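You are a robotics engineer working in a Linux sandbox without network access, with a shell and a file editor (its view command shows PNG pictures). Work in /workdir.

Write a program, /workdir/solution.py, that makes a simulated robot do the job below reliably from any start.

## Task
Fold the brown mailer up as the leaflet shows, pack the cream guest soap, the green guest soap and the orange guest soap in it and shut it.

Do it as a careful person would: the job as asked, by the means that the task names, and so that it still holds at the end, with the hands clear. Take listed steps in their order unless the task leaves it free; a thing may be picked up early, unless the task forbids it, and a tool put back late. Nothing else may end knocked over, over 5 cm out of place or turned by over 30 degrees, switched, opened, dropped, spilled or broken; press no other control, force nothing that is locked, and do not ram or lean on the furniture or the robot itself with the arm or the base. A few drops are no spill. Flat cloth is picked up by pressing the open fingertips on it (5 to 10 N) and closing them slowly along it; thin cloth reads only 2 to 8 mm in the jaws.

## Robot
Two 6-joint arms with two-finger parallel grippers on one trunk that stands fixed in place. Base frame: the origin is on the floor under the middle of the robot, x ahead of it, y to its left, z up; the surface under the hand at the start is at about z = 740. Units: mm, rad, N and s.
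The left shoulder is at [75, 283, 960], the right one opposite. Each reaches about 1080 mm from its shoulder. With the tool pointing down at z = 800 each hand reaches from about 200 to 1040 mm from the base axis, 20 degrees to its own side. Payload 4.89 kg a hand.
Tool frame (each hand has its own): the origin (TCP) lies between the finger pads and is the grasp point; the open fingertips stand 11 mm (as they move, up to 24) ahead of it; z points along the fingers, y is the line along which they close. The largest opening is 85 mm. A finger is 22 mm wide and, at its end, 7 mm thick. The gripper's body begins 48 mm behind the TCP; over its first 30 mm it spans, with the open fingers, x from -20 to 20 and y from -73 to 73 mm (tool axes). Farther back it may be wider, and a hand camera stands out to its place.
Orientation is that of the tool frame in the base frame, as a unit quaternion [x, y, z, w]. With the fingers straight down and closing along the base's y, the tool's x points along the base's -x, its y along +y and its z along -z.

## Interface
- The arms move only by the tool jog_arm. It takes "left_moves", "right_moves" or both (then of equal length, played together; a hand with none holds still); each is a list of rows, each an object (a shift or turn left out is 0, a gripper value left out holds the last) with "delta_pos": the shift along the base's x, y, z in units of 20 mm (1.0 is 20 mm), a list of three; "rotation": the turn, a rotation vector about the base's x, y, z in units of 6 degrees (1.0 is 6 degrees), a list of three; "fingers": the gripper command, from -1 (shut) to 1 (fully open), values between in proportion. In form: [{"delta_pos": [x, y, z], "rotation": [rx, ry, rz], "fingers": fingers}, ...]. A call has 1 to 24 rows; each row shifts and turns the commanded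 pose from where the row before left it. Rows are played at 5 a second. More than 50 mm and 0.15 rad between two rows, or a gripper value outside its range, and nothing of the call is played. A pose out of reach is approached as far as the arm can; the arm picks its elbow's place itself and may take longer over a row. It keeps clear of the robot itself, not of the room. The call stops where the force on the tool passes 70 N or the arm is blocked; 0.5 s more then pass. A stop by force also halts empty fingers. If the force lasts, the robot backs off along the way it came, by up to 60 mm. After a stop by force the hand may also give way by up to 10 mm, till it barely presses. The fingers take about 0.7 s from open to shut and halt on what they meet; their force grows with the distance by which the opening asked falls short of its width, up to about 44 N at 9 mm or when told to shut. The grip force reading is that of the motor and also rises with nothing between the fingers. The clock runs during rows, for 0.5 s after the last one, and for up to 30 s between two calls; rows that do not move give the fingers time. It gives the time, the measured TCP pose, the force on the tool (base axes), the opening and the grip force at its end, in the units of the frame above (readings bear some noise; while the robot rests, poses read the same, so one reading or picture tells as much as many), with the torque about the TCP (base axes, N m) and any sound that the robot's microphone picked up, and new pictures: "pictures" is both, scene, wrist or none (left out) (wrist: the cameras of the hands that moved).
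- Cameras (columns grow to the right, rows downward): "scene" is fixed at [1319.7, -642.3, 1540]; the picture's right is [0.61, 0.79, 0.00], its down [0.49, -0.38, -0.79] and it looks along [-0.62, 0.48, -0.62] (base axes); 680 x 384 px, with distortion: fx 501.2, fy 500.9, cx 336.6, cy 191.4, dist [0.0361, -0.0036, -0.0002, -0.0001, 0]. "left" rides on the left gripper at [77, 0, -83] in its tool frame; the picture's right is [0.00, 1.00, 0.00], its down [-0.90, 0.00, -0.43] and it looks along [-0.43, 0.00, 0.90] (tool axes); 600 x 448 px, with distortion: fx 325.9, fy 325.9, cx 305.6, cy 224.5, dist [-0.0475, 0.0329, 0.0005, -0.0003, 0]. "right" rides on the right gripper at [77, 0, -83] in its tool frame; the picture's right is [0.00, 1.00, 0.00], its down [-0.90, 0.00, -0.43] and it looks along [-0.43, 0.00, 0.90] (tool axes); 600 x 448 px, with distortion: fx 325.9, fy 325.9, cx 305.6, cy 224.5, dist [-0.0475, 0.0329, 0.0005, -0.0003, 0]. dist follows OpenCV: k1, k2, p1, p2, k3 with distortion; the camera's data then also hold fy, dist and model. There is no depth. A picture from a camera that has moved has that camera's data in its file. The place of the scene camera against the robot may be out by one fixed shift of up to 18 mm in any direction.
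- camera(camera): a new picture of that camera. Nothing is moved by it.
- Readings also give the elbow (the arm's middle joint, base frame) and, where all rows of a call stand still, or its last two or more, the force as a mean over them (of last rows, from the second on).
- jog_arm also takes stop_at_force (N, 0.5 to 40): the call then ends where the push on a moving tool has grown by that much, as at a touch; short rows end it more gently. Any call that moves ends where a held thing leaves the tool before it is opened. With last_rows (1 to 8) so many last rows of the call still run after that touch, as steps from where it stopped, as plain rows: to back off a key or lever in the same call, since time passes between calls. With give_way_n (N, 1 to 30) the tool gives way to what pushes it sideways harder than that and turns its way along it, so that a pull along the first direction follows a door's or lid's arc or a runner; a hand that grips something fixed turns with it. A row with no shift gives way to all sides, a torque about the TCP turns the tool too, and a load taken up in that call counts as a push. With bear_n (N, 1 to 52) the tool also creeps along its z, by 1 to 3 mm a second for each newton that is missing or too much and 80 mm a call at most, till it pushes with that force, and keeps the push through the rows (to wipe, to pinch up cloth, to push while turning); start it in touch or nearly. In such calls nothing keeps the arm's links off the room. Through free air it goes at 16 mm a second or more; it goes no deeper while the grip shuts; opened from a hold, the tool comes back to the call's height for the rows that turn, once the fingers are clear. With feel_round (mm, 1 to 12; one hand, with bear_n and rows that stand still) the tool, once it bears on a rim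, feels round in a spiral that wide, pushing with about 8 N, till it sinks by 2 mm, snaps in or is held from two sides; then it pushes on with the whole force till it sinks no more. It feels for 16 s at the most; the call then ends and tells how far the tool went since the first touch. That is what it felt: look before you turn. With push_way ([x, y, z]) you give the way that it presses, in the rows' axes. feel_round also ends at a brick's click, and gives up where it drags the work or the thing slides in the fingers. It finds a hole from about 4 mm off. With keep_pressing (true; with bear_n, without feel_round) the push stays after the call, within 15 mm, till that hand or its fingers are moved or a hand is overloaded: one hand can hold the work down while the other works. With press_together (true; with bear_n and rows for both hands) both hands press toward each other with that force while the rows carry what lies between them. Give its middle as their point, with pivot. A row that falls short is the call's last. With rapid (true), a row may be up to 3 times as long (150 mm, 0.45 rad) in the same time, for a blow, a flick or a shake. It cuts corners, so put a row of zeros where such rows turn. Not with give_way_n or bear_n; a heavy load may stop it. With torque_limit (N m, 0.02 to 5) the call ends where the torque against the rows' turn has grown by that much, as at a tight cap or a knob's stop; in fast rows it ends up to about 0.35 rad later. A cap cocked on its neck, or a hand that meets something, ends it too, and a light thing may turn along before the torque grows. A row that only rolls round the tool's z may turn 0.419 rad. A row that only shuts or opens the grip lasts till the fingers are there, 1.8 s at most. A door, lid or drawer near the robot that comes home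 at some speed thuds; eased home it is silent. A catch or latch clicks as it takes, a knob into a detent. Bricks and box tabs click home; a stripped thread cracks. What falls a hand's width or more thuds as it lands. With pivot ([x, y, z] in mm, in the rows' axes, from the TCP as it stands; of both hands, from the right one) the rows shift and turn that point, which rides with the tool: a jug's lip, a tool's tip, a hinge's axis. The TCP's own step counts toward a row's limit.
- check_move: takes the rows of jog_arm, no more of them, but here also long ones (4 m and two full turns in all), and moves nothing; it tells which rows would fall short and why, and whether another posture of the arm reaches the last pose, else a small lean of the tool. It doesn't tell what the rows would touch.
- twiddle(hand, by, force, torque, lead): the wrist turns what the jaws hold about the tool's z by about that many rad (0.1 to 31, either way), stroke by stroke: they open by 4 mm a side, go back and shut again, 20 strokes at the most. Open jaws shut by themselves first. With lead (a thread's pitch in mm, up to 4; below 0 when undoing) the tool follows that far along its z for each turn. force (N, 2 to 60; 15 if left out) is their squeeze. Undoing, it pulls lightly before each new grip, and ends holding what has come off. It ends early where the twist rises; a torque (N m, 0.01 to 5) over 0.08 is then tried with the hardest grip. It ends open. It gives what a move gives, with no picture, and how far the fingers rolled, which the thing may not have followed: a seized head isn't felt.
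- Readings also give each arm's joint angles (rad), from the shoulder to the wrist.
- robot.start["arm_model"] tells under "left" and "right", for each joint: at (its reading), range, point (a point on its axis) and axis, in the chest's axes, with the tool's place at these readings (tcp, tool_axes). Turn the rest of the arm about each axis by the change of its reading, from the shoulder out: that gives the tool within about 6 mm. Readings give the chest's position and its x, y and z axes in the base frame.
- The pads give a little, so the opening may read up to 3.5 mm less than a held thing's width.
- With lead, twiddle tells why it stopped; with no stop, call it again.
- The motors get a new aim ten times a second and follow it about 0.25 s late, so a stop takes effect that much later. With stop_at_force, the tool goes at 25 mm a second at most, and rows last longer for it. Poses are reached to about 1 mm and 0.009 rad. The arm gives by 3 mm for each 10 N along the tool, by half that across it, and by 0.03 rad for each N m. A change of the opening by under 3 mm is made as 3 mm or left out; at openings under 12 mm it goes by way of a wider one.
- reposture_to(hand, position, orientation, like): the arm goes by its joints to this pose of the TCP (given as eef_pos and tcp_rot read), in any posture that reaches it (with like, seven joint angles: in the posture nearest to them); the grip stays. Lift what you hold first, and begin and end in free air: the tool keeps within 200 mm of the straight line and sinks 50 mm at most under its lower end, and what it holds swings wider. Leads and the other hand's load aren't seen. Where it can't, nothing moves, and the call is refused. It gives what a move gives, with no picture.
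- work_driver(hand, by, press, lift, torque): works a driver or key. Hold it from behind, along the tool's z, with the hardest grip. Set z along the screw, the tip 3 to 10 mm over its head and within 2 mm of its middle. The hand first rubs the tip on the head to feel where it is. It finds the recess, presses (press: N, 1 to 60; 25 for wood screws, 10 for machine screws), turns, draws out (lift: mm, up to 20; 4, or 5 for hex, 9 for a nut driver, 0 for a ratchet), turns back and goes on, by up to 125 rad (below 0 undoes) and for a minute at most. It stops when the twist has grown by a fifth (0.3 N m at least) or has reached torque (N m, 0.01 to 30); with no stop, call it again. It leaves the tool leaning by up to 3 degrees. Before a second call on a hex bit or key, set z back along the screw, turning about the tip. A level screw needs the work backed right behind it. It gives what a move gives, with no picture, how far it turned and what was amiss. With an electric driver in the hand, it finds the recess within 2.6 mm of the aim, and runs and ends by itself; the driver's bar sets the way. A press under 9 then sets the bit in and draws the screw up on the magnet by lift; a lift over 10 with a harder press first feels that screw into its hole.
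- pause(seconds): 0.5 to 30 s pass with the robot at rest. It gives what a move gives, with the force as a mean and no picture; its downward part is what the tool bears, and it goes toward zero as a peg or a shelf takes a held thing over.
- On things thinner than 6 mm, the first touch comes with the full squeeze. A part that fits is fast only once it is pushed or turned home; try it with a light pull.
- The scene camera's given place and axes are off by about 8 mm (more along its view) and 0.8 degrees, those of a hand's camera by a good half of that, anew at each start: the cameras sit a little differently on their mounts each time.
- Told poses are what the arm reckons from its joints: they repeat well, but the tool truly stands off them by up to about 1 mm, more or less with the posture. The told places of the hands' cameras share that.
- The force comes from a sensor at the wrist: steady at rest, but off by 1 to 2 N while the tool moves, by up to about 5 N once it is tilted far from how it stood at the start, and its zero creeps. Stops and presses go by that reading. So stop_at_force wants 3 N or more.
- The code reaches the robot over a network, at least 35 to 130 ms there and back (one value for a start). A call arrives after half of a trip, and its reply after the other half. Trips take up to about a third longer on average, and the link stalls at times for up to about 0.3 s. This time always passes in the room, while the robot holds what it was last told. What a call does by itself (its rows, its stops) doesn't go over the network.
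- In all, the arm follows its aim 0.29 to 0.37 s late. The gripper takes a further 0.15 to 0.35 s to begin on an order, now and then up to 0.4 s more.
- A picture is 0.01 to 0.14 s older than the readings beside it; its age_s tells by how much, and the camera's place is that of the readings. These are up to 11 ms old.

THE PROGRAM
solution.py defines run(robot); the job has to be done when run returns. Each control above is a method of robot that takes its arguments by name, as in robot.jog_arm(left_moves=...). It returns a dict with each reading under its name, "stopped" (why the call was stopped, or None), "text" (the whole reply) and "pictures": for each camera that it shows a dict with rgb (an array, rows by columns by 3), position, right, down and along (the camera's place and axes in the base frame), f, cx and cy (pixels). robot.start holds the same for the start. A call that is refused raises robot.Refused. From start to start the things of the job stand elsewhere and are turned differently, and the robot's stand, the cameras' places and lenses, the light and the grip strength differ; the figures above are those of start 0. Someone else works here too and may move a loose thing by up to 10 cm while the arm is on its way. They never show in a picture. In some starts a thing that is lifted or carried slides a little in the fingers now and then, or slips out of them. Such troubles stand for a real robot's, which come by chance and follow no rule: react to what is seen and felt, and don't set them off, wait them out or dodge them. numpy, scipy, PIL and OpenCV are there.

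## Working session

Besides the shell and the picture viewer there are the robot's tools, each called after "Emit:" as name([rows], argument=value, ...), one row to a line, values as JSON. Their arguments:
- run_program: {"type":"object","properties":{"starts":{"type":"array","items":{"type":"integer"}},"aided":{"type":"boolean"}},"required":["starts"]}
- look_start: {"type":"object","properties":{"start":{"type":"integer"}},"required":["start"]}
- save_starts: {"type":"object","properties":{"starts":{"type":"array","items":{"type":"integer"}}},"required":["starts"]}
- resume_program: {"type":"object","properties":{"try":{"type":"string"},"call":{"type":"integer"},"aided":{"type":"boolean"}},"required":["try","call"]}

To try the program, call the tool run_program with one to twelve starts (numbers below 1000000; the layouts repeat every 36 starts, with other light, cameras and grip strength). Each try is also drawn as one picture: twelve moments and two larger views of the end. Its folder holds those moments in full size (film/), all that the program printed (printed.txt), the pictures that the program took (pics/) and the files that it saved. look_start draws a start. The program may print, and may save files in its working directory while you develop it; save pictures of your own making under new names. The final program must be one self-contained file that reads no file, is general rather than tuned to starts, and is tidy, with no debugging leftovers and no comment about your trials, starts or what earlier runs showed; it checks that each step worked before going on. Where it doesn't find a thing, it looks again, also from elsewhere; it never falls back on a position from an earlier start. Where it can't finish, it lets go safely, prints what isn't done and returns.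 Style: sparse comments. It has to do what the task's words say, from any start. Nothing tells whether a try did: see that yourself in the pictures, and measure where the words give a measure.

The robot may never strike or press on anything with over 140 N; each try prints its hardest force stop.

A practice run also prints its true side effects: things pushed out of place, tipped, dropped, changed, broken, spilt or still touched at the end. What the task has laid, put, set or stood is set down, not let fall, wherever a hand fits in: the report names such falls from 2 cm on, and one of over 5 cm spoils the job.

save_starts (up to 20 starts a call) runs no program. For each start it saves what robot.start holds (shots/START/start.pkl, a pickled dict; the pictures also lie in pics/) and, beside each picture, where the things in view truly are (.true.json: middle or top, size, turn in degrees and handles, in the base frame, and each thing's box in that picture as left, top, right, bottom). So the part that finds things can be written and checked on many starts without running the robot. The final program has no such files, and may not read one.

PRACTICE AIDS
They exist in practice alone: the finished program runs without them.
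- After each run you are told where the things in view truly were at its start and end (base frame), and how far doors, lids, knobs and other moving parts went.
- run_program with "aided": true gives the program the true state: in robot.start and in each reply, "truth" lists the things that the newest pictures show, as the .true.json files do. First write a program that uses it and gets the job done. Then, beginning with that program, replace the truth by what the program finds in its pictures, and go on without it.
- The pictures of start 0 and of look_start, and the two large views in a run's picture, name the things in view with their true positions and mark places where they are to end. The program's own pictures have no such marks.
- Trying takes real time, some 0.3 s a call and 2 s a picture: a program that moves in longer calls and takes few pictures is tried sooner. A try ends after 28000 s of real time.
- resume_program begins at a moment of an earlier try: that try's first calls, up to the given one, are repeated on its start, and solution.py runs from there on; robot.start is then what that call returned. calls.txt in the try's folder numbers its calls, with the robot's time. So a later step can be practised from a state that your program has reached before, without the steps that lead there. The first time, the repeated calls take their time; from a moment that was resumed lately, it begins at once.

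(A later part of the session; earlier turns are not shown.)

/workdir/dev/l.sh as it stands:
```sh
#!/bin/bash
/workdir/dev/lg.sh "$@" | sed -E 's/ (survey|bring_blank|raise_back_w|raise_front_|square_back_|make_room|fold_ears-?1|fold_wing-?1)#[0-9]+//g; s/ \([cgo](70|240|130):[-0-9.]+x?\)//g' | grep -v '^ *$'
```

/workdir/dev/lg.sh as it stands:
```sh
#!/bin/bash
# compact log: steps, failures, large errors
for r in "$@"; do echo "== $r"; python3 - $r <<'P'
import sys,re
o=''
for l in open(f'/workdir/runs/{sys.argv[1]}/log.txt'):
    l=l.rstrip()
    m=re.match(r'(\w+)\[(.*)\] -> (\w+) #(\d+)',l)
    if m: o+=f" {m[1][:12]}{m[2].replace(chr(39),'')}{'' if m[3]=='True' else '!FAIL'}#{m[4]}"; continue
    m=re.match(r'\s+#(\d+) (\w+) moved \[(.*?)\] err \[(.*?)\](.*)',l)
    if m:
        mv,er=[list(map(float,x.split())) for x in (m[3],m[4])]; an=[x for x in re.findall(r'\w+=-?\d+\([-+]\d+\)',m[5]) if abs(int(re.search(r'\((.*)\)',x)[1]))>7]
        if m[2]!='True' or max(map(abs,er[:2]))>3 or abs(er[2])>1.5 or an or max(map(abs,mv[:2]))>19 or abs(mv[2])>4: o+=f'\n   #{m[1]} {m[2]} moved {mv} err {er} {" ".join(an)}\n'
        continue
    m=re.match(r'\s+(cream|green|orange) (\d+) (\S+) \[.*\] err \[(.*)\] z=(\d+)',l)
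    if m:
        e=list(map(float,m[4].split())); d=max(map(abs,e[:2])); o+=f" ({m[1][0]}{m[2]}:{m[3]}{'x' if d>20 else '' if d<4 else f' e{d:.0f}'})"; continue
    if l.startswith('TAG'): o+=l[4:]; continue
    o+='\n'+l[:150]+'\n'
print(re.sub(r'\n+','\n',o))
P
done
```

Emit:
run_program(starts=[179,215,144,145,149,166,157,158], aided=true)

```text
start 179: the program ran to its end; ended at 1059 s after 425 calls; force stops 0; side effects: none; picture: runs/071_start179/film.png
truly, at the start (base frame, mm): brown mailer middle [790.0, -60.0, 741.0], turned 90.0 degrees; cream guest soap middle [810.0, 281.0, 755.0], turned -118.0 degrees; brown mailer inside top [786.0, -60.0, 743.0], turned 90.0 degrees; green guest soap middle [874.0, 244.0, 755.0], turned -123.0 degrees; orange guest soap middle [938.0, 207.0, 755.0], turned -119.0 degrees; brown mailer left lid wing middle [624.0, -166.0, 741.0], turned to 0.0 degrees (shut 90.0, open 0.0); brown mailer tuck flap middle [548.0, -60.0, 741.0], turned to -0.0 degrees (shut 90.0, open 0.0); brown mailer lid middle [626.0, -60.0, 741.0], turned to -0.0 degrees (shut 90.0, open 0.0); brown mailer left back ear middle [708.0, -180.0, 741.0], turned to 0.0 degrees (shut 90.0, open 0.0); brown mailer back wall middle [707.0, -60.0, 741.0], turned to -0.0 degrees (shut 90.0, open 0.0); brown mailer right lid wing middle [624.0, 46.0, 741.0], turned to 0.0 degrees (shut 90.0, open 0.0); brown mailer left outer wall middle [790.0, -185.0, 741.0], turned to -0.0 degrees (shut 90.0, open 0.0); brown mailer left wall top middle [790.0, -215.0, 741.0], turned to 0.0 degrees (shut 90.0, open 0.0); brown mailer right back ear middle [708.0, 59.0, 741.0], turned to 0.0 degrees (shut 90.0, open 0.0); brown mailer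 left inner wall middle [790.0, -244.0, 741.0], turned to 0.0 degrees (shut 90.0, open 0.0); mailer leaflet middle [472.0, -471.0, 873.0], turned 90.0 degrees
truly, at the end (base frame, mm): brown mailer middle [420.0, 67.0, 741.0], turned 90.0 degrees; cream guest soap middle [418.0, 12.0, 754.0], turned 180.0 degrees; brown mailer inside top [416.0, 67.0, 743.0], turned 90.0 degrees; green guest soap middle [418.0, 122.0, 754.0], turned -179.0 degrees; orange guest soap middle [418.0, 65.0, 754.0], turned -178.0 degrees; mailer leaflet middle [472.0, -471.0, 873.0], turned 90.0 degrees; brown mailer left wall top middle [420.0, -29.0, 794.0], turned to 91.7 degrees (shut 90.0, open 0.0); brown mailer left outer wall middle [420.0, -32.0, 768.0], turned to 89.5 degrees (shut 90.0, open 0.0); brown mailer left lid wing middle [420.0, -21.0, 773.0], turned to 88.8 degrees (shut 90.0, open 0.0); brown mailer left inner wall middle [420.0, -25.0, 768.0], turned to 87.6 degrees (shut 90.0, open 0.0); brown mailer lid middle [419.0, 67.0, 792.0], turned to 91.3 degrees (shut 90.0, open 0.0)
truly, parts that move: brown mailer left lid wing turns from 90 (shut) to 0 (open) degrees: 0 at the start, -1.5 to 150.6 on the way, 88.8 at the end; brown mailer tuck flap turns from 90 (shut) to 0 (open) degrees: -0 at the start, -0 to 118.5 on the way, 88.1 at the end; brown mailer lid turns from 90 (shut) to 0 (open) degrees: -0 at the start, -2.1 to 91.4 on the way, 91.3 at the end; brown mailer left back ear turns from 90 (shut) to 0 (open) degrees: 0 at the start, -27 to 152.2 on the way, 89.5 at the end; brown mailer back wall turns from 90 (shut) to 0 (open) degrees: -0 at the start, -0.1 to 147.4 on the way, 91.1 at the end; brown mailer right lid wing turns from 90 (shut)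 to 0 (open) degrees: 0 at the start, -14.3 to 146.3 on the way, 88.8 at the end; brown mailer left outer wall turns from 90 (shut) to 0 (open) degrees: -0 at the start, -0.1 to 90.8 on the way, 89.5 at the end; brown mailer left wall top turns from 90 (shut) to 0 (open) degrees: 0 at the start, -2.1 to 93.3 on the way, 91.7 at the end
DONE

start 215: the program ran to its end; ended at 1009 s after 415 calls; force stops 0; side effects: none; picture: runs/071_start215/film.png
truly, at the start (base frame, mm): brown mailer middle [790.0, -60.0, 741.0], turned 90.0 degrees; cream guest soap middle [810.0, 281.0, 755.0], turned -118.0 degrees; brown mailer inside top [786.0, -60.0, 743.0], turned 90.0 degrees; green guest soap middle [874.0, 244.0, 755.0], turned -123.0 degrees; orange guest soap middle [938.0, 207.0, 755.0], turned -119.0 degrees; brown mailer left lid wing middle [624.0, -166.0, 741.0], turned to 0.0 degrees (shut 90.0, open 0.0); brown mailer tuck flap middle [548.0, -60.0, 741.0], turned to -0.0 degrees (shut 90.0, open 0.0); brown mailer lid middle [626.0, -60.0, 741.0], turned to -0.0 degrees (shut 90.0, open 0.0); brown mailer left back ear middle [708.0, -180.0, 741.0], turned to 0.0 degrees (shut 90.0, open 0.0); mailer leaflet middle [472.0, -471.0, 873.0], turned 90.0 degrees; brown mailer back wall middle [707.0, -60.0, 741.0], turned to -0.0 degrees (shut 90.0, open 0.0); brown mailer right lid wing middle [624.0, 46.0, 741.0], turned to 0.0 degrees (shut 90.0, open 0.0); brown mailer left outer wall middle [790.0, -185.0, 741.0], turned to -0.0 degrees (shut 90.0, open 0.0); brown mailer left wall top middle [790.0, -215.0, 741.0], turned to 0.0 degrees (shut 90.0, open 0.0); brown mailer left inner wall middle [790.0, -244.0, 741.0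], turned to 0.0 degrees (shut 90.0, open 0.0); brown mailer right back ear middle [708.0, 60.0, 741.0], turned to 0.0 degrees (shut 90.0, open 0.0)
truly, at the end (base frame, mm): brown mailer middle [453.0, 69.0, 741.0], turned 89.0 degrees; cream guest soap middle [449.0, 9.0, 754.0], turned 178.0 degrees; brown mailer inside top [449.0, 69.0, 743.0], turned 89.0 degrees; green guest soap middle [449.0, 124.0, 754.0], turned -179.0 degrees; orange guest soap middle [451.0, 67.0, 754.0], turned 180.0 degrees; mailer leaflet middle [481.0, -468.0, 873.0], turned 88.0 degrees; brown mailer left wall top middle [452.0, -26.0, 794.0], turned to 91.9 degrees (shut 90.0, open 0.0); brown mailer left outer wall middle [452.0, -30.0, 768.0], turned to 89.5 degrees (shut 90.0, open 0.0); brown mailer left lid wing middle [452.0, -18.0, 773.0], turned to 88.8 degrees (shut 90.0, open 0.0); brown mailer left inner wall middle [452.0, -22.0, 768.0], turned to 87.4 degrees (shut 90.0, open 0.0); brown mailer lid middle [453.0, 69.0, 792.0], turned to 91.4 degrees (shut 90.0, open 0.0); brown mailer right wall top middle [455.0, 164.0, 795.0], turned to 81.7 degrees (shut 90.0, open 0.0)
truly, parts that move: brown mailer left lid wing turns from 90 (shut) to 0 (open) degrees: 0 at the start, -1.3 to 147.9 on the way, 88.8 at the end; brown mailer tuck flap turns from 90 (shut) to 0 (open) degrees: -0 at the start, -0 to 113.6 on the way, 88.1 at the end; brown mailer lid turns from 90 (shut) to 0 (open) degrees: -0 at the start, -1.4 to 91.4 on the way, 91.4 at the end; brown mailer left back ear turns from 90 (shut) to 0 (open) degrees: 0 at the start, -25 to 154.7 on the way, 89.5 at the end; brown mailer back wall turns from 90 (shut) to 0 (open) degrees: -0 at the start,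 -0.1 to 146.7 on the way, 91 at the end; brown mailer right lid wing turns from 90 (shut) to 0 (open) degrees: 0 at the start, -12.5 to 149.1 on the way, 88.8 at the end; brown mailer left outer wall turns from 90 (shut) to 0 (open) degrees: -0 at the start, -0.1 to 90.5 on the way, 89.5 at the end; brown mailer left wall top turns from 90 (shut) to 0 (open) degrees: 0 at the start, -2.2 to 93.5 on the way, 91.9 at the end
DONE

start 144: the program ran to its end; ended at 971 s after 400 calls; force stops 0; side effects: none; picture: runs/071_start144/film.png
truly, at the start (base frame, mm): brown mailer middle [790.0, -60.0, 741.0], turned 90.0 degrees; cream guest soap middle [724.0, 289.0, 755.0], turned 100.0 degrees; brown mailer inside top [786.0, -60.0, 743.0], turned 90.0 degrees; green guest soap middle [651.0, 279.0, 755.0], turned 95.0 degrees; orange guest soap middle [578.0, 268.0, 755.0], turned 99.0 degrees; brown mailer left lid wing middle [624.0, -166.0, 741.0], turned to 0.0 degrees (shut 90.0, open 0.0); brown mailer left back ear middle [708.0, -180.0, 741.0], turned to 0.0 degrees (shut 90.0, open 0.0); brown mailer left inner wall middle [790.0, -244.0, 741.0], turned to 0.0 degrees (shut 90.0, open 0.0); brown mailer left wall top middle [790.0, -215.0, 741.0], turned to 0.0 degrees (shut 90.0, open 0.0); brown mailer left outer wall middle [790.0, -185.0, 741.0], turned to -0.0 degrees (shut 90.0, open 0.0); guest soap tray middle [651.0, 279.0, 746.0], turned 98.0 degrees; brown mailer lid middle [626.0, -60.0, 741.0], turned to -0.0 degrees (shut 90.0, open 0.0); brown mailer back wall middle [707.0, -60.0, 741.0], turned to -0.0 degrees (shut 90.0, open 0.0); brown mailer tuck flap middle [548.0, -60.0, 741.0], turned to -0.0 degrees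 (shut 90.0, open 0.0); mailer leaflet middle [504.0, -493.0, 873.0], turned 92.0 degrees; brown mailer left front ear middle [872.0, -180.0, 741.0], turned to -0.0 degrees (shut 90.0, open 0.0)
truly, at the end (base frame, mm): brown mailer middle [417.0, 24.0, 741.0], turned 91.0 degrees; cream guest soap middle [418.0, -32.0, 754.0], turned -1.0 degrees; brown mailer inside top [413.0, 24.0, 743.0], turned 91.0 degrees; green guest soap middle [417.0, 79.0, 754.0], turned 2.0 degrees; orange guest soap middle [418.0, 23.0, 754.0], turned -1.0 degrees; mailer leaflet middle [504.0, -493.0, 873.0], turned 92.0 degrees; brown mailer left wall top middle [418.0, -72.0, 794.0], turned to 91.8 degrees (shut 90.0, open 0.0); brown mailer left outer wall middle [418.0, -75.0, 768.0], turned to 89.5 degrees (shut 90.0, open 0.0); brown mailer left lid wing middle [418.0, -64.0, 773.0], turned to 88.8 degrees (shut 90.0, open 0.0); brown mailer left inner wall middle [418.0, -68.0, 768.0], turned to 87.4 degrees (shut 90.0, open 0.0); guest soap tray middle [651.0, 279.0, 746.0], turned 98.0 degrees; brown mailer lid middle [416.0, 24.0, 792.0], turned to 91.4 degrees (shut 90.0, open 0.0)
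truly, parts that move: brown mailer left lid wing turns from 90 (shut) to 0 (open) degrees: 0 at the start, -1.5 to 146.8 on the way, 88.8 at the end; brown mailer left back ear turns from 90 (shut) to 0 (open) degrees: 0 at the start, -11.9 to 153.8 on the way, 89.5 at the end; brown mailer left inner wall turns from 90 (shut) to 0 (open) degrees: 0 at the start, 0 to 109.7 on the way, 87.4 at the end; brown mailer left wall top turns from 90 (shut) to 0 (open) degrees: 0 at the start, -2 to 93.6 on the way, 91.8 at the end; brown mailer left outer wall turns from 90 (shut) to 0 (open) degrees: -0 at the start, -0.1 to 90.7 on the way, 89.5 at the end; brown mailer lid turns from 90 (shut) to 0 (open) degrees: -0 at the start, -1.5 to 91.4 on the way, 91.4 at the end; brown mailer back wall turns from 90 (shut) to 0 (open) degrees: -0 at the start, -0.1 to 148 on the way, 91 at the end; brown mailer tuck flap turns from 90 (shut) to 0 (open) degrees: -0 at the start, -0 to 110.4 on the way, 88.1 at the end
DONE

start 145: the program ran to its end; ended at 1036 s after 418 calls; force stops 0; side effects: none; picture: runs/071_start145/film.png
truly, at the start (base frame, mm): brown mailer middle [740.0, -60.0, 741.0], turned 90.0 degrees; cream guest soap middle [869.0, 247.0, 755.0], turned 45.0 degrees; brown mailer inside top [736.0, -60.0, 743.0], turned 90.0 degrees; green guest soap middle [819.0, 301.0, 755.0], turned 40.0 degrees; orange guest soap middle [769.0, 355.0, 755.0], turned 44.0 degrees; brown mailer left lid wing middle [574.0, -166.0, 741.0], turned to 0.0 degrees (shut 90.0, open 0.0); brown mailer lid middle [576.0, -60.0, 741.0], turned to -0.0 degrees (shut 90.0, open 0.0); brown mailer tuck flap middle [498.0, -60.0, 741.0], turned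 to -0.0 degrees (shut 90.0, open 0.0); brown mailer left back ear middle [658.0, -180.0, 741.0], turned to 0.0 degrees (shut 90.0, open 0.0); brown mailer back wall middle [657.0, -60.0, 741.0], turned to -0.0 degrees (shut 90.0, open 0.0); brown mailer right lid wing middle [574.0, 46.0, 741.0], turned to 0.0 degrees (shut 90.0, open 0.0); brown mailer left outer wall middle [740.0, -185.0, 741.0], turned to -0.0 degrees (shut 90.0, open 0.0); brown mailer left wall top middle [740.0, -215.0, 741.0], turned to 0.0 degrees (shut 90.0, open 0.0); brown mailer right back ear middle [658.0, 60.0, 741.0], turned to 0.0 degrees (shut 90.0, open 0.0); brown mailer left inner wall middle [740.0, -244.0, 741.0], turned to 0.0 degrees (shut 90.0, open 0.0); brown mailer right inner wall middle [740.0, 124.0, 741.0], turned to 0.0 degrees (shut 90.0, open 0.0)
truly, at the end (base frame, mm): brown mailer middle [400.0, 40.0, 741.0], turned 90.0 degrees; cream guest soap middle [400.0, -11.0, 754.0], turned 1.0 degrees; brown mailer inside top [396.0, 40.0, 743.0], turned 90.0 degrees; green guest soap middle [398.0, 90.0, 754.0], turned 0.0 degrees; orange guest soap middle [402.0, 36.0, 764.0], turned 1.0 degrees; mailer leaflet middle [426.0, -490.0, 873.0], turned 89.0 degrees; brown mailer left wall top middle [400.0, -55.0, 794.0], turned to 93.4 degrees (shut 90.0, open 0.0); brown mailer left outer wall middle [400.0, -58.0, 768.0], turned to 89.5 degrees (shut 90.0, open 0.0); brown mailer left lid wing middle [400.0, -47.0, 773.0], turned to 88.8 degrees (shut 90.0, open 0.0); brown mailer left inner wall middle [400.0, -51.0, 768.0], turned to 85.8 degrees (shut 90.0, open 0.0); brown mailer lid middle [399.0, 40.0, 792.0], turned to 91.2 degrees (shut 90.0, open 0.0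)
truly, parts that move: brown mailer left lid wing turns from 90 (shut) to 0 (open) degrees: 0 at the start, -1.5 to 149.3 on the way, 88.8 at the end; brown mailer lid turns from 90 (shut) to 0 (open) degrees: -0 at the start, -1.4 to 91.2 on the way, 91.2 at the end; brown mailer tuck flap turns from 90 (shut) to 0 (open) degrees: -0 at the start, -0 to 113.9 on the way, 88.3 at the end; brown mailer left back ear turns from 90 (shut) to 0 (open) degrees: 0 at the start, -27.8 to 151.7 on the way, 89.5 at the end; brown mailer back wall turns from 90 (shut) to 0 (open) degrees: -0 at the start, -0.2 to 147.9 on the way, 91.2 at the end; brown mailer right lid wing turns from 90 (shut) to 0 (open) degrees: 0 at the start, -9.8 to 142.9 on the way, 88.8 at the end; brown mailer left outer wall turns from 90 (shut) to 0 (open) degrees: -0 at the start, -0.1 to 90.5 on the way, 89.5 at the end; brown mailer left wall top turns from 90 (shut) to 0 (open) degrees: 0 at the start, -2.3 to 94 on the way, 93.4 at the end
DONE

start 149: the program ran to its end; ended at 662 s after 270 calls; force stops 0; side effects: none; picture: runs/071_start149/film.png
truly, at the start (base frame, mm): brown mailer middle [740.0, -60.0, 741.0], turned 90.0 degrees; cream guest soap middle [680.0, 243.0, 755.0], turned -1.0 degrees; brown mailer inside top [736.0, -60.0, 743.0], turned 90.0 degrees; green guest soap middle [685.0, 317.0, 755.0], turned -6.0 degrees; orange guest soap middle [689.0, 391.0, 755.0], turned -2.0 degrees; brown mailer left lid wing middle [574.0, -166.0, 741.0], turned to 0.0 degrees (shut 90.0, open 0.0); brown mailer lid middle [576.0, -60.0, 741.0], turned to -0.0 degrees (shut 90.0, open 0.0); brown mailer tuck flap middle [498.0, -60.0, 741.0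], turned to -0.0 degrees (shut 90.0, open 0.0); brown mailer back wall middle [657.0, -60.0, 741.0], turned to -0.0 degrees (shut 90.0, open 0.0); brown mailer left back ear middle [658.0, -180.0, 741.0], turned to 0.0 degrees (shut 90.0, open 0.0); brown mailer right lid wing middle [574.0, 46.0, 741.0], turned to 0.0 degrees (shut 90.0, open 0.0); brown mailer left outer wall middle [740.0, -185.0, 741.0], turned to -0.0 degrees (shut 90.0, open 0.0); brown mailer right back ear middle [658.0, 60.0, 741.0], turned to 0.0 degrees (shut 90.0, open 0.0); brown mailer left wall top middle [740.0, -215.0, 741.0], turned to 0.0 degrees (shut 90.0, open 0.0); brown mailer left inner wall middle [740.0, -244.0, 741.0], turned to 0.0 degrees (shut 90.0, open 0.0); guest soap tray middle [685.0, 317.0, 746.0], turned -3.0 degrees
truly, at the end (base frame, mm): brown mailer middle [368.0, 232.0, 741.0], turned 90.0 degrees; cream guest soap middle [680.0, 243.0, 755.0], turned -1.0 degrees; brown mailer inside top [364.0, 232.0, 743.0], turned 90.0 degrees; green guest soap middle [685.0, 317.0, 755.0], turned -6.0 degrees; orange guest soap middle [689.0, 391.0, 755.0], turned -2.0 degrees; brown mailer right inner wall middle [368.0, 417.0, 742.0], turned to 0.5 degrees (shut 90.0, open 0.0); brown mailer right front ear middle [434.0, 351.0, 766.0], turned to -14.3 degrees (shut 90.0, open 0.0); brown mailer right lid wing middle [298.0, 339.0, 850.0], turned to -0.7 degrees (shut 90.0, open 0.0); brown mailer right wall top middle [368.0, 387.0, 742.0], turned to -0.6 degrees (shut 90.0, open 0.0); brown mailer right outer wall middle [368.0, 357.0, 742.0], turned to 0.5 degrees (shut 90.0, open 0.0); brown mailer right back ear middle [304.0, 352.0, 766.0], turned to -10.8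 degrees (shut 90.0, open 0.0); brown mailer left lid wing middle [297.0, 127.0, 850.0], turned to 0.0 degrees (shut 90.0, open 0.0); brown mailer left wall top middle [367.0, 102.0, 787.0], turned to 45.1 degrees (shut 90.0, open 0.0); brown mailer left inner wall middle [367.0, 127.0, 798.0], turned to 65.4 degrees (shut 90.0, open 0.0); brown mailer tuck flap middle [299.0, 233.0, 925.0], turned to 25.8 degrees (shut 90.0, open 0.0); brown mailer left front ear middle [402.0, 135.0, 770.0], turned to 84.5 degrees (shut 90.0, open 0.0)
truly, parts that move: brown mailer left lid wing turns from 90 (shut) to 0 (open) degrees: 0 at the start, 0 to 0.1 on the way, 0 at the end; brown mailer lid turns from 90 (shut) to 0 (open) degrees: -0 at the start, -0 to 8.5 on the way, 0.1 at the end; brown mailer tuck flap turns from 90 (shut) to 0 (open) degrees: -0 at the start, -0 to 89.3 on the way, 25.8 at the end; brown mailer back wall turns from 90 (shut) to 0 (open) degrees: -0 at the start, -0.1 to 147.3 on the way, 82.9 at the end; brown mailer left back ear turns from 90 (shut) to 0 (open) degrees: 0 at the start, -26.7 to 154.4 on the way, 90 at the end; brown mailer right lid wing turns from 90 (shut) to 0 (open) degrees: 0 at the start, -8.6 to 1.2 on the way, -0.7 at the end; brown mailer left outer wall turns from 90 (shut) to 0 (open) degrees: -0 at the start, -0.1 to 91.5 on the way, 74.4 at the end; brown mailer right back ear turns from 90 (shut) to 0 (open) degrees: 0 at the start, -26.7 to 0.6 on the way, -10.8 at the end
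TROUBLE rolling the right wall it did not come out right in four attempts

start 166: the program ran to its end; ended at 1033 s after 415 calls; force stops 0; side effects: none; picture: runs/071_start166/film.png
truly, at the start (base frame, mm): brown mailer middle [740.0, -60.0, 741.0], turned 90.0 degrees; cream guest soap middle [708.0, 251.0, 755.0], turned -21.0 degrees; brown mailer inside top [736.0, -60.0, 743.0], turned 90.0 degrees; green guest soap middle [737.0, 319.0, 755.0], turned -26.0 degrees; orange guest soap middle [766.0, 387.0, 755.0], turned -22.0 degrees; brown mailer back wall middle [657.0, -60.0, 741.0], turned to -0.0 degrees (shut 90.0, open 0.0); brown mailer lid middle [576.0, -60.0, 741.0], turned to -0.0 degrees (shut 90.0, open 0.0); brown mailer left back ear middle [658.0, -180.0, 741.0], turned to 0.0 degrees (shut 90.0, open 0.0); brown mailer left lid wing middle [574.0, -166.0, 741.0], turned to 0.0 degrees (shut 90.0, open 0.0); brown mailer left outer wall middle [740.0, -185.0, 741.0], turned to -0.0 degrees (shut 90.0, open 0.0); brown mailer right back ear middle [658.0, 60.0, 741.0], turned to 0.0 degrees (shut 90.0, open 0.0); brown mailer tuck flap middle [498.0, -60.0, 741.0], turned to -0.0 degrees (shut 90.0, open 0.0); brown mailer right lid wing middle [574.0, 46.0, 741.0], turned to 0.0 degrees (shut 90.0, open 0.0); guest soap tray middle [737.0, 319.0, 746.0], turned -23.0 degrees; brown mailer left wall top middle [740.0, -215.0, 741.0], turned to 0.0 degrees (shut 90.0, open 0.0); brown mailer right outer wall middle [740.0, 65.0, 741.0], turned to -0.0 degrees (shut 90.0, open 0.0)
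truly, at the end (base frame, mm): brown mailer middle [432.0, 46.0, 741.0], turned 89.0 degrees; cream guest soap middle [431.0, -7.0, 754.0], turned 179.0 degrees; brown mailer inside top [428.0, 46.0, 743.0], turned 89.0 degrees; green guest soap middle [432.0, 98.0, 754.0], turned 177.0 degrees; orange guest soap middle [430.0, 45.0, 754.0], turned 180.0 degrees; mailer leaflet middle [469.0, -492.0, 873.0], turned 90.0 degrees; brown mailer left wall top middle [430.0, -50.0, 794.0], turned to 91.6 degrees (shut 90.0, open 0.0); brown mailer left outer wall middle [430.0, -53.0, 768.0], turned to 89.5 degrees (shut 90.0, open 0.0); brown mailer left lid wing middle [430.0, -42.0, 773.0], turned to 88.8 degrees (shut 90.0, open 0.0); brown mailer left inner wall middle [430.0, -46.0, 768.0], turned to 87.6 degrees (shut 90.0, open 0.0); guest soap tray middle [737.0, 319.0, 746.0], turned -23.0 degrees; brown mailer lid middle [432.0, 46.0, 792.0], turned to 91.5 degrees (shut 90.0, open 0.0)
truly, parts that move: brown mailer back wall turns from 90 (shut) to 0 (open) degrees: -0 at the start, -0.1 to 148.1 on the way, 90.9 at the end; brown mailer lid turns from 90 (shut) to 0 (open) degrees: -0 at the start, -1.4 to 91.5 on the way, 91.5 at the end; brown mailer left back ear turns from 90 (shut) to 0 (open) degrees: 0 at the start, -27.8 to 154.1 on the way, 89.5 at the end; brown mailer left lid wing turns from 90 (shut) to 0 (open) degrees: 0 at the start, -1.5 to 148.1 on the way, 88.8 at the end; brown mailer left outer wall turns from 90 (shut) to 0 (open) degrees: -0 at the start, -0.1 to 92.1 on the way, 89.5 at the end; brown mailer right back ear turns from 90 (shut) to 0 (open) degrees: 0 at the start, -27.8 to 148.9 on the way, 89.5 at the end; brown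 mailer tuck flap turns from 90 (shut) to 0 (open) degrees: -0 at the start, -0 to 111.4 on the way, 88 at the end; brown mailer right lid wing turns from 90 (shut) to 0 (open) degrees: 0 at the start, -12.3 to 147.4 on the way, 88.8 at the end
DONE

start 157: the program ran to its end; ended at 1053 s after 432 calls; force stops 0; side effects: none; picture: runs/071_start157/film.png
truly, at the start (base frame, mm): brown mailer middle [740.0, -110.0, 741.0], turned 90.0 degrees; cream guest soap middle [709.0, 342.0, 755.0], turned -132.0 degrees; brown mailer inside top [736.0, -110.0, 743.0], turned 90.0 degrees; green guest soap middle [762.0, 291.0, 755.0], turned -137.0 degrees; orange guest soap middle [815.0, 239.0, 755.0], turned -133.0 degrees; brown mailer lid middle [576.0, -110.0, 741.0], turned to -0.0 degrees (shut 90.0, open 0.0); brown mailer tuck flap middle [498.0, -110.0, 741.0], turned to -0.0 degrees (shut 90.0, open 0.0); brown mailer left lid wing middle [574.0, -216.0, 741.0], turned to 0.0 degrees (shut 90.0, open 0.0); guest soap tray middle [762.0, 291.0, 746.0], turned -134.0 degrees; brown mailer back wall middle [657.0, -110.0, 741.0], turned to -0.0 degrees (shut 90.0, open 0.0); brown mailer right lid wing middle [574.0, -4.0, 741.0], turned to 0.0 degrees (shut 90.0, open 0.0); brown mailer left back ear middle [658.0, -230.0, 741.0], turned to 0.0 degrees (shut 90.0, open 0.0); brown mailer right back ear middle [658.0, 10.0, 741.0], turned to 0.0 degrees (shut 90.0, open 0.0); brown mailer left outer wall middle [740.0, -235.0, 741.0], turned to -0.0 degrees (shut 90.0, open 0.0); brown mailer left wall top middle [740.0, -265.0, 741.0], turned to 0.0 degrees (shut 90.0, open 0.0); brown mailer right outer wall middle [740.0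, 15.0, 741.0], turned to -0.0 degrees (shut 90.0, open 0.0)
truly, at the end (base frame, mm): brown mailer middle [430.0, 19.0, 741.0], turned 91.0 degrees; cream guest soap middle [425.0, -33.0, 754.0], turned -178.0 degrees; brown mailer inside top [426.0, 19.0, 743.0], turned 91.0 degrees; green guest soap middle [424.0, 71.0, 754.0], turned -180.0 degrees; orange guest soap middle [428.0, 17.0, 754.0], turned -179.0 degrees; mailer leaflet middle [445.0, -545.0, 873.0], turned 93.0 degrees; brown mailer left wall top middle [431.0, -76.0, 794.0], turned to 93.1 degrees (shut 90.0, open 0.0); brown mailer left outer wall middle [431.0, -79.0, 768.0], turned to 89.5 degrees (shut 90.0, open 0.0); brown mailer left lid wing middle [430.0, -68.0, 773.0], turned to 88.8 degrees (shut 90.0, open 0.0); brown mailer left inner wall middle [431.0, -72.0, 768.0], turned to 86.1 degrees (shut 90.0, open 0.0); brown mailer lid middle [429.0, 19.0, 792.0], turned to 91.5 degrees (shut 90.0, open 0.0)
truly, parts that move: brown mailer lid turns from 90 (shut) to 0 (open) degrees: -0 at the start, -1.5 to 91.5 on the way, 91.5 at the end; brown mailer tuck flap turns from 90 (shut) to 0 (open) degrees: -0 at the start, -0 to 109.7 on the way, 88 at the end; brown mailer left lid wing turns from 90 (shut) to 0 (open) degrees: 0 at the start, -1.5 to 147.5 on the way, 88.8 at the end; brown mailer back wall turns from 90 (shut) to 0 (open) degrees: -0 at the start, -0.1 to 148.1 on the way, 90.9 at the end; brown mailer right lid wing turns from 90 (shut) to 0 (open) degrees: 0 at the start, -16.9 to 148.4 on the way, 88.8 at the end; brown mailer left back ear turns from 90 (shut) to 0 (open) degrees: 0 at the start, -27.8 to 151.3 on the way, 89.5 at the end; brown mailer right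 back ear turns from 90 (shut) to 0 (open) degrees: 0 at the start, -27.8 to 151 on the way, 89.5 at the end; brown mailer left outer wall turns from 90 (shut) to 0 (open) degrees: -0 at the start, -0.1 to 90.5 on the way, 89.5 at the end
DONE

start 158: the program ran to its end; ended at 963 s after 395 calls; force stops 0; side effects: none; picture: runs/071_start158/film.png
truly, at the start (base frame, mm): brown mailer middle [790.0, -210.0, 741.0], turned 90.0 degrees; cream guest soap middle [622.0, 70.0, 755.0], turned -27.0 degrees; brown mailer inside top [786.0, -210.0, 743.0], turned 90.0 degrees; green guest soap middle [658.0, 135.0, 755.0], turned -32.0 degrees; orange guest soap middle [694.0, 200.0, 755.0], turned -28.0 degrees; brown mailer left lid wing middle [624.0, -316.0, 741.0], turned to 0.0 degrees (shut 90.0, open 0.0); brown mailer left back ear middle [708.0, -330.0, 741.0], turned to 0.0 degrees (shut 90.0, open 0.0); guest soap tray middle [658.0, 135.0, 746.0], turned -29.0 degrees; brown mailer left wall top middle [790.0, -365.0, 741.0], turned to 0.0 degrees (shut 90.0, open 0.0); brown mailer lid middle [625.0, -210.0, 741.0], turned to -0.0 degrees (shut 90.0, open 0.0); brown mailer left inner wall middle [790.0, -394.0, 741.0], turned to 0.0 degrees (shut 90.0, open 0.0); brown mailer left outer wall middle [790.0, -335.0, 741.0], turned to -0.0 degrees (shut 90.0, open 0.0); brown mailer tuck flap middle [548.0, -210.0, 741.0], turned to -0.0 degrees (shut 90.0, open 0.0); mailer leaflet middle [540.0, -640.0, 873.0], turned 90.0 degrees; brown mailer back wall middle [707.0, -210.0, 741.0], turned to -0.0 degrees (shut 90.0, open 0.0); brown mailer left front ear middle [872.0, -330.0, 741.0], turned to -0.0 degrees (shut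 90.0, open 0.0)
truly, at the end (base frame, mm): brown mailer middle [415.0, 3.0, 741.0], turned 92.0 degrees; cream guest soap middle [414.0, -50.0, 754.0], turned -178.0 degrees; brown mailer inside top [411.0, 3.0, 743.0], turned 92.0 degrees; green guest soap middle [412.0, 53.0, 754.0], turned -179.0 degrees; orange guest soap middle [412.0, -1.0, 754.0], turned -178.0 degrees; brown mailer left wall top middle [418.0, -92.0, 794.0], turned to 93.5 degrees (shut 90.0, open 0.0); brown mailer left outer wall middle [418.0, -96.0, 768.0], turned to 89.5 degrees (shut 90.0, open 0.0); brown mailer left lid wing middle [418.0, -84.0, 773.0], turned to 88.8 degrees (shut 90.0, open 0.0); brown mailer left inner wall middle [418.0, -88.0, 768.0], turned to 85.7 degrees (shut 90.0, open 0.0); mailer leaflet middle [540.0, -640.0, 873.0], turned 90.0 degrees; brown mailer lid middle [415.0, 3.0, 792.0], turned to 91.5 degrees (shut 90.0, open 0.0)
truly, parts that move: brown mailer left lid wing turns from 90 (shut) to 0 (open) degrees: 0 at the start, -1.3 to 148 on the way, 88.8 at the end; brown mailer left back ear turns from 90 (shut) to 0 (open) degrees: 0 at the start, -27.4 to 153.5 on the way, 89.5 at the end; brown mailer left wall top turns from 90 (shut) to 0 (open) degrees: 0 at the start, -2.4 to 94 on the way, 93.5 at the end; brown mailer lid turns from 90 (shut) to 0 (open) degrees: -0 at the start, -1.5 to 91.5 on the way, 91.5 at the end; brown mailer left inner wall turns from 90 (shut) to 0 (open) degrees: 0 at the start, 0 to 108.1 on the way, 85.7 at the end; brown mailer left outer wall turns from 90 (shut) to 0 (open) degrees: -0 at the start, -0.1 to 90.5 on the way, 89.5 at the end; brown mailer tuck flap turns from 90 (shut) to 0 (open) degrees: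 -0 at the start, -0 to 110.7 on the way, 88 at the end; brown mailer back wall turns from 90 (shut) to 0 (open) degrees: -0 at the start, -0.2 to 147.5 on the way, 90.9 at the end
DONE
```

```bash
cd /workdir; dev/l.sh $(ls runs | grep ^071) 2>&1 | cut -c1-420
```

```text
== 071_start144
1798417346_10905_8
   #192 True moved [-0.3, -0.3, 0.5] err [-3.8, 0.0, -1.7] 
 fold_side-1#193 fold_side1#268 packcream#288 packgreen#308 pack_betweenorange#330 shut_lid#400
DONE
== 071_start145
1798417327_10849_228
   #187 True moved [-0.9, -0.4, 0.1] err [11.0, 0.6, -0.5] 
 fold_side-1#188 fold_side1#263
   SHORT 278 left  row 20 (row 20: joint 3 at its end (1 is at the shoulder); short by 5.0 mm and 0.07 rad)
 packcream#295 packgreen#315
   STOP 330 stopped in row 8 (left hand): the force on the tool changed by as much as was asked; the commanded pose now lies on the row's line, as far
   STOP 342 stopped in row 15 (left hand): the force on the tool changed by as much as was asked; the commanded pose now lies on the row's line, as fa
 pack_betweenorange#349 shut_lid#418
DONE
== 071_start149
1798417327_10857_834 fold_side-1!FAIL#190 fold_side-1!FAIL#218 fold_side-1!FAIL#246 fold_side-1!FAIL#270
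TROUBLE rolling the right wall it did not come out right in four attempts
== 071_start157
1798417328_10869_336
   #95 True moved [-0.3, -0.3, -2.6] err [1.0, -0.9, 0.1] flap=25(+9)
 fold_side-1!FAIL#200
   #220 True moved [-0.5, -0.8, 0.7] err [-3.2, 1.0, -1.6] 
 fold_side-1#221 fold_side1#301 packcream#321 packgreen#341 pack_betweenorange#363
   MOVED mailer leaflet [ 4.  2.  0. -1.  0.] between 383 394
 shut_lid#432
DONE
== 071_start158
1798417346_10897_647
   #192 True moved [0.4, -1.6, -0.1] err [-4.8, 1.1, -1.3] 
 fold_side-1#193 fold_side1#262 packcream#282 packgreen#302 pack_betweenorange#324 shut_lid#395
DONE
== 071_start166
1798417328_10873_810
   #12 True moved [-1.1, 2.3, 0.6] err [-0.4, -4.1, -0.6] 
   #15 True moved [0.4, 4.1, 0.6] err [-0.1, -3.1, -0.6] 
   #20 True moved [0.1, 3.1, 0.6] err [-0.3, -3.5, -0.7] 
   #194 True moved [-1.0, -0.0, 0.0] err [-3.8, 0.7, -1.7] 
 fold_side-1#195 fold_side1#275 packcream#305 packgreen#325 pack_betweenorange#347 shut_lid#415
DONE
== 071_start179
1798417345_10893_541
   #12 True moved [2.6, 1.6, 0.3] err [-3.6, -2.5, -0.3] 
   #15 True moved [3.6, 2.5, 0.3] err [-3.5, -1.6, -0.3] 
   #20 True moved [3.5, 1.6, 0.3] err [-3.4, -2.2, -0.3] 
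   #197 True moved [2.0, 0.7, 0.4] err [-6.8, -0.8, -1.5] 
 fold_side-1#198 fold_side1#279
   MOVED guest soap tray [ 4. -3.  0.  0.  0.] between 298 299
 packcream#309
   SHORT 314 left  row 17 (row 17: joint 3 at its end (1 is at the shoulder); short by 5.0 mm and 0.07 rad)
 packgreen#331
   SHORT 338 left  row 17 (row 17: joint 3 at its end (1 is at the shoulder); short by 5.0 mm and 0.07 rad)
 pack_betweenorange#355 shut_lid#425
DONE
== 071_start215
1798417343_10881_309
   #192 True moved [0.6, -0.7, -1.0] err [-5.0, 1.6, -0.4] 
 fold_side-1#193 fold_side1#269
   MOVED guest soap tray [ 8. -5.  0.  0.  0.] between 288 289
   STOP 292 stopped in row 9 (left hand): the force on the tool changed by as much as was asked; the commanded pose now lies on the row's line, as far
 packcream#300
   SHORT 305 left  row 17 (row 17: joint 3 at its end (1 is at the shoulder); short by 5.0 mm and 0.052 rad)
 packgreen#322 (o240:0.75 e4)
   SHORT 329 left  row 17 (row 17: joint 3 at its end (1 is at the shoulder); short by 4.0 mm and 0.035 rad)
 pack_betweenorange#346
   MOVED mailer leaflet [ 9.  3.  0. -2.  0.] between 367 378
 shut_lid#415
DONE
```

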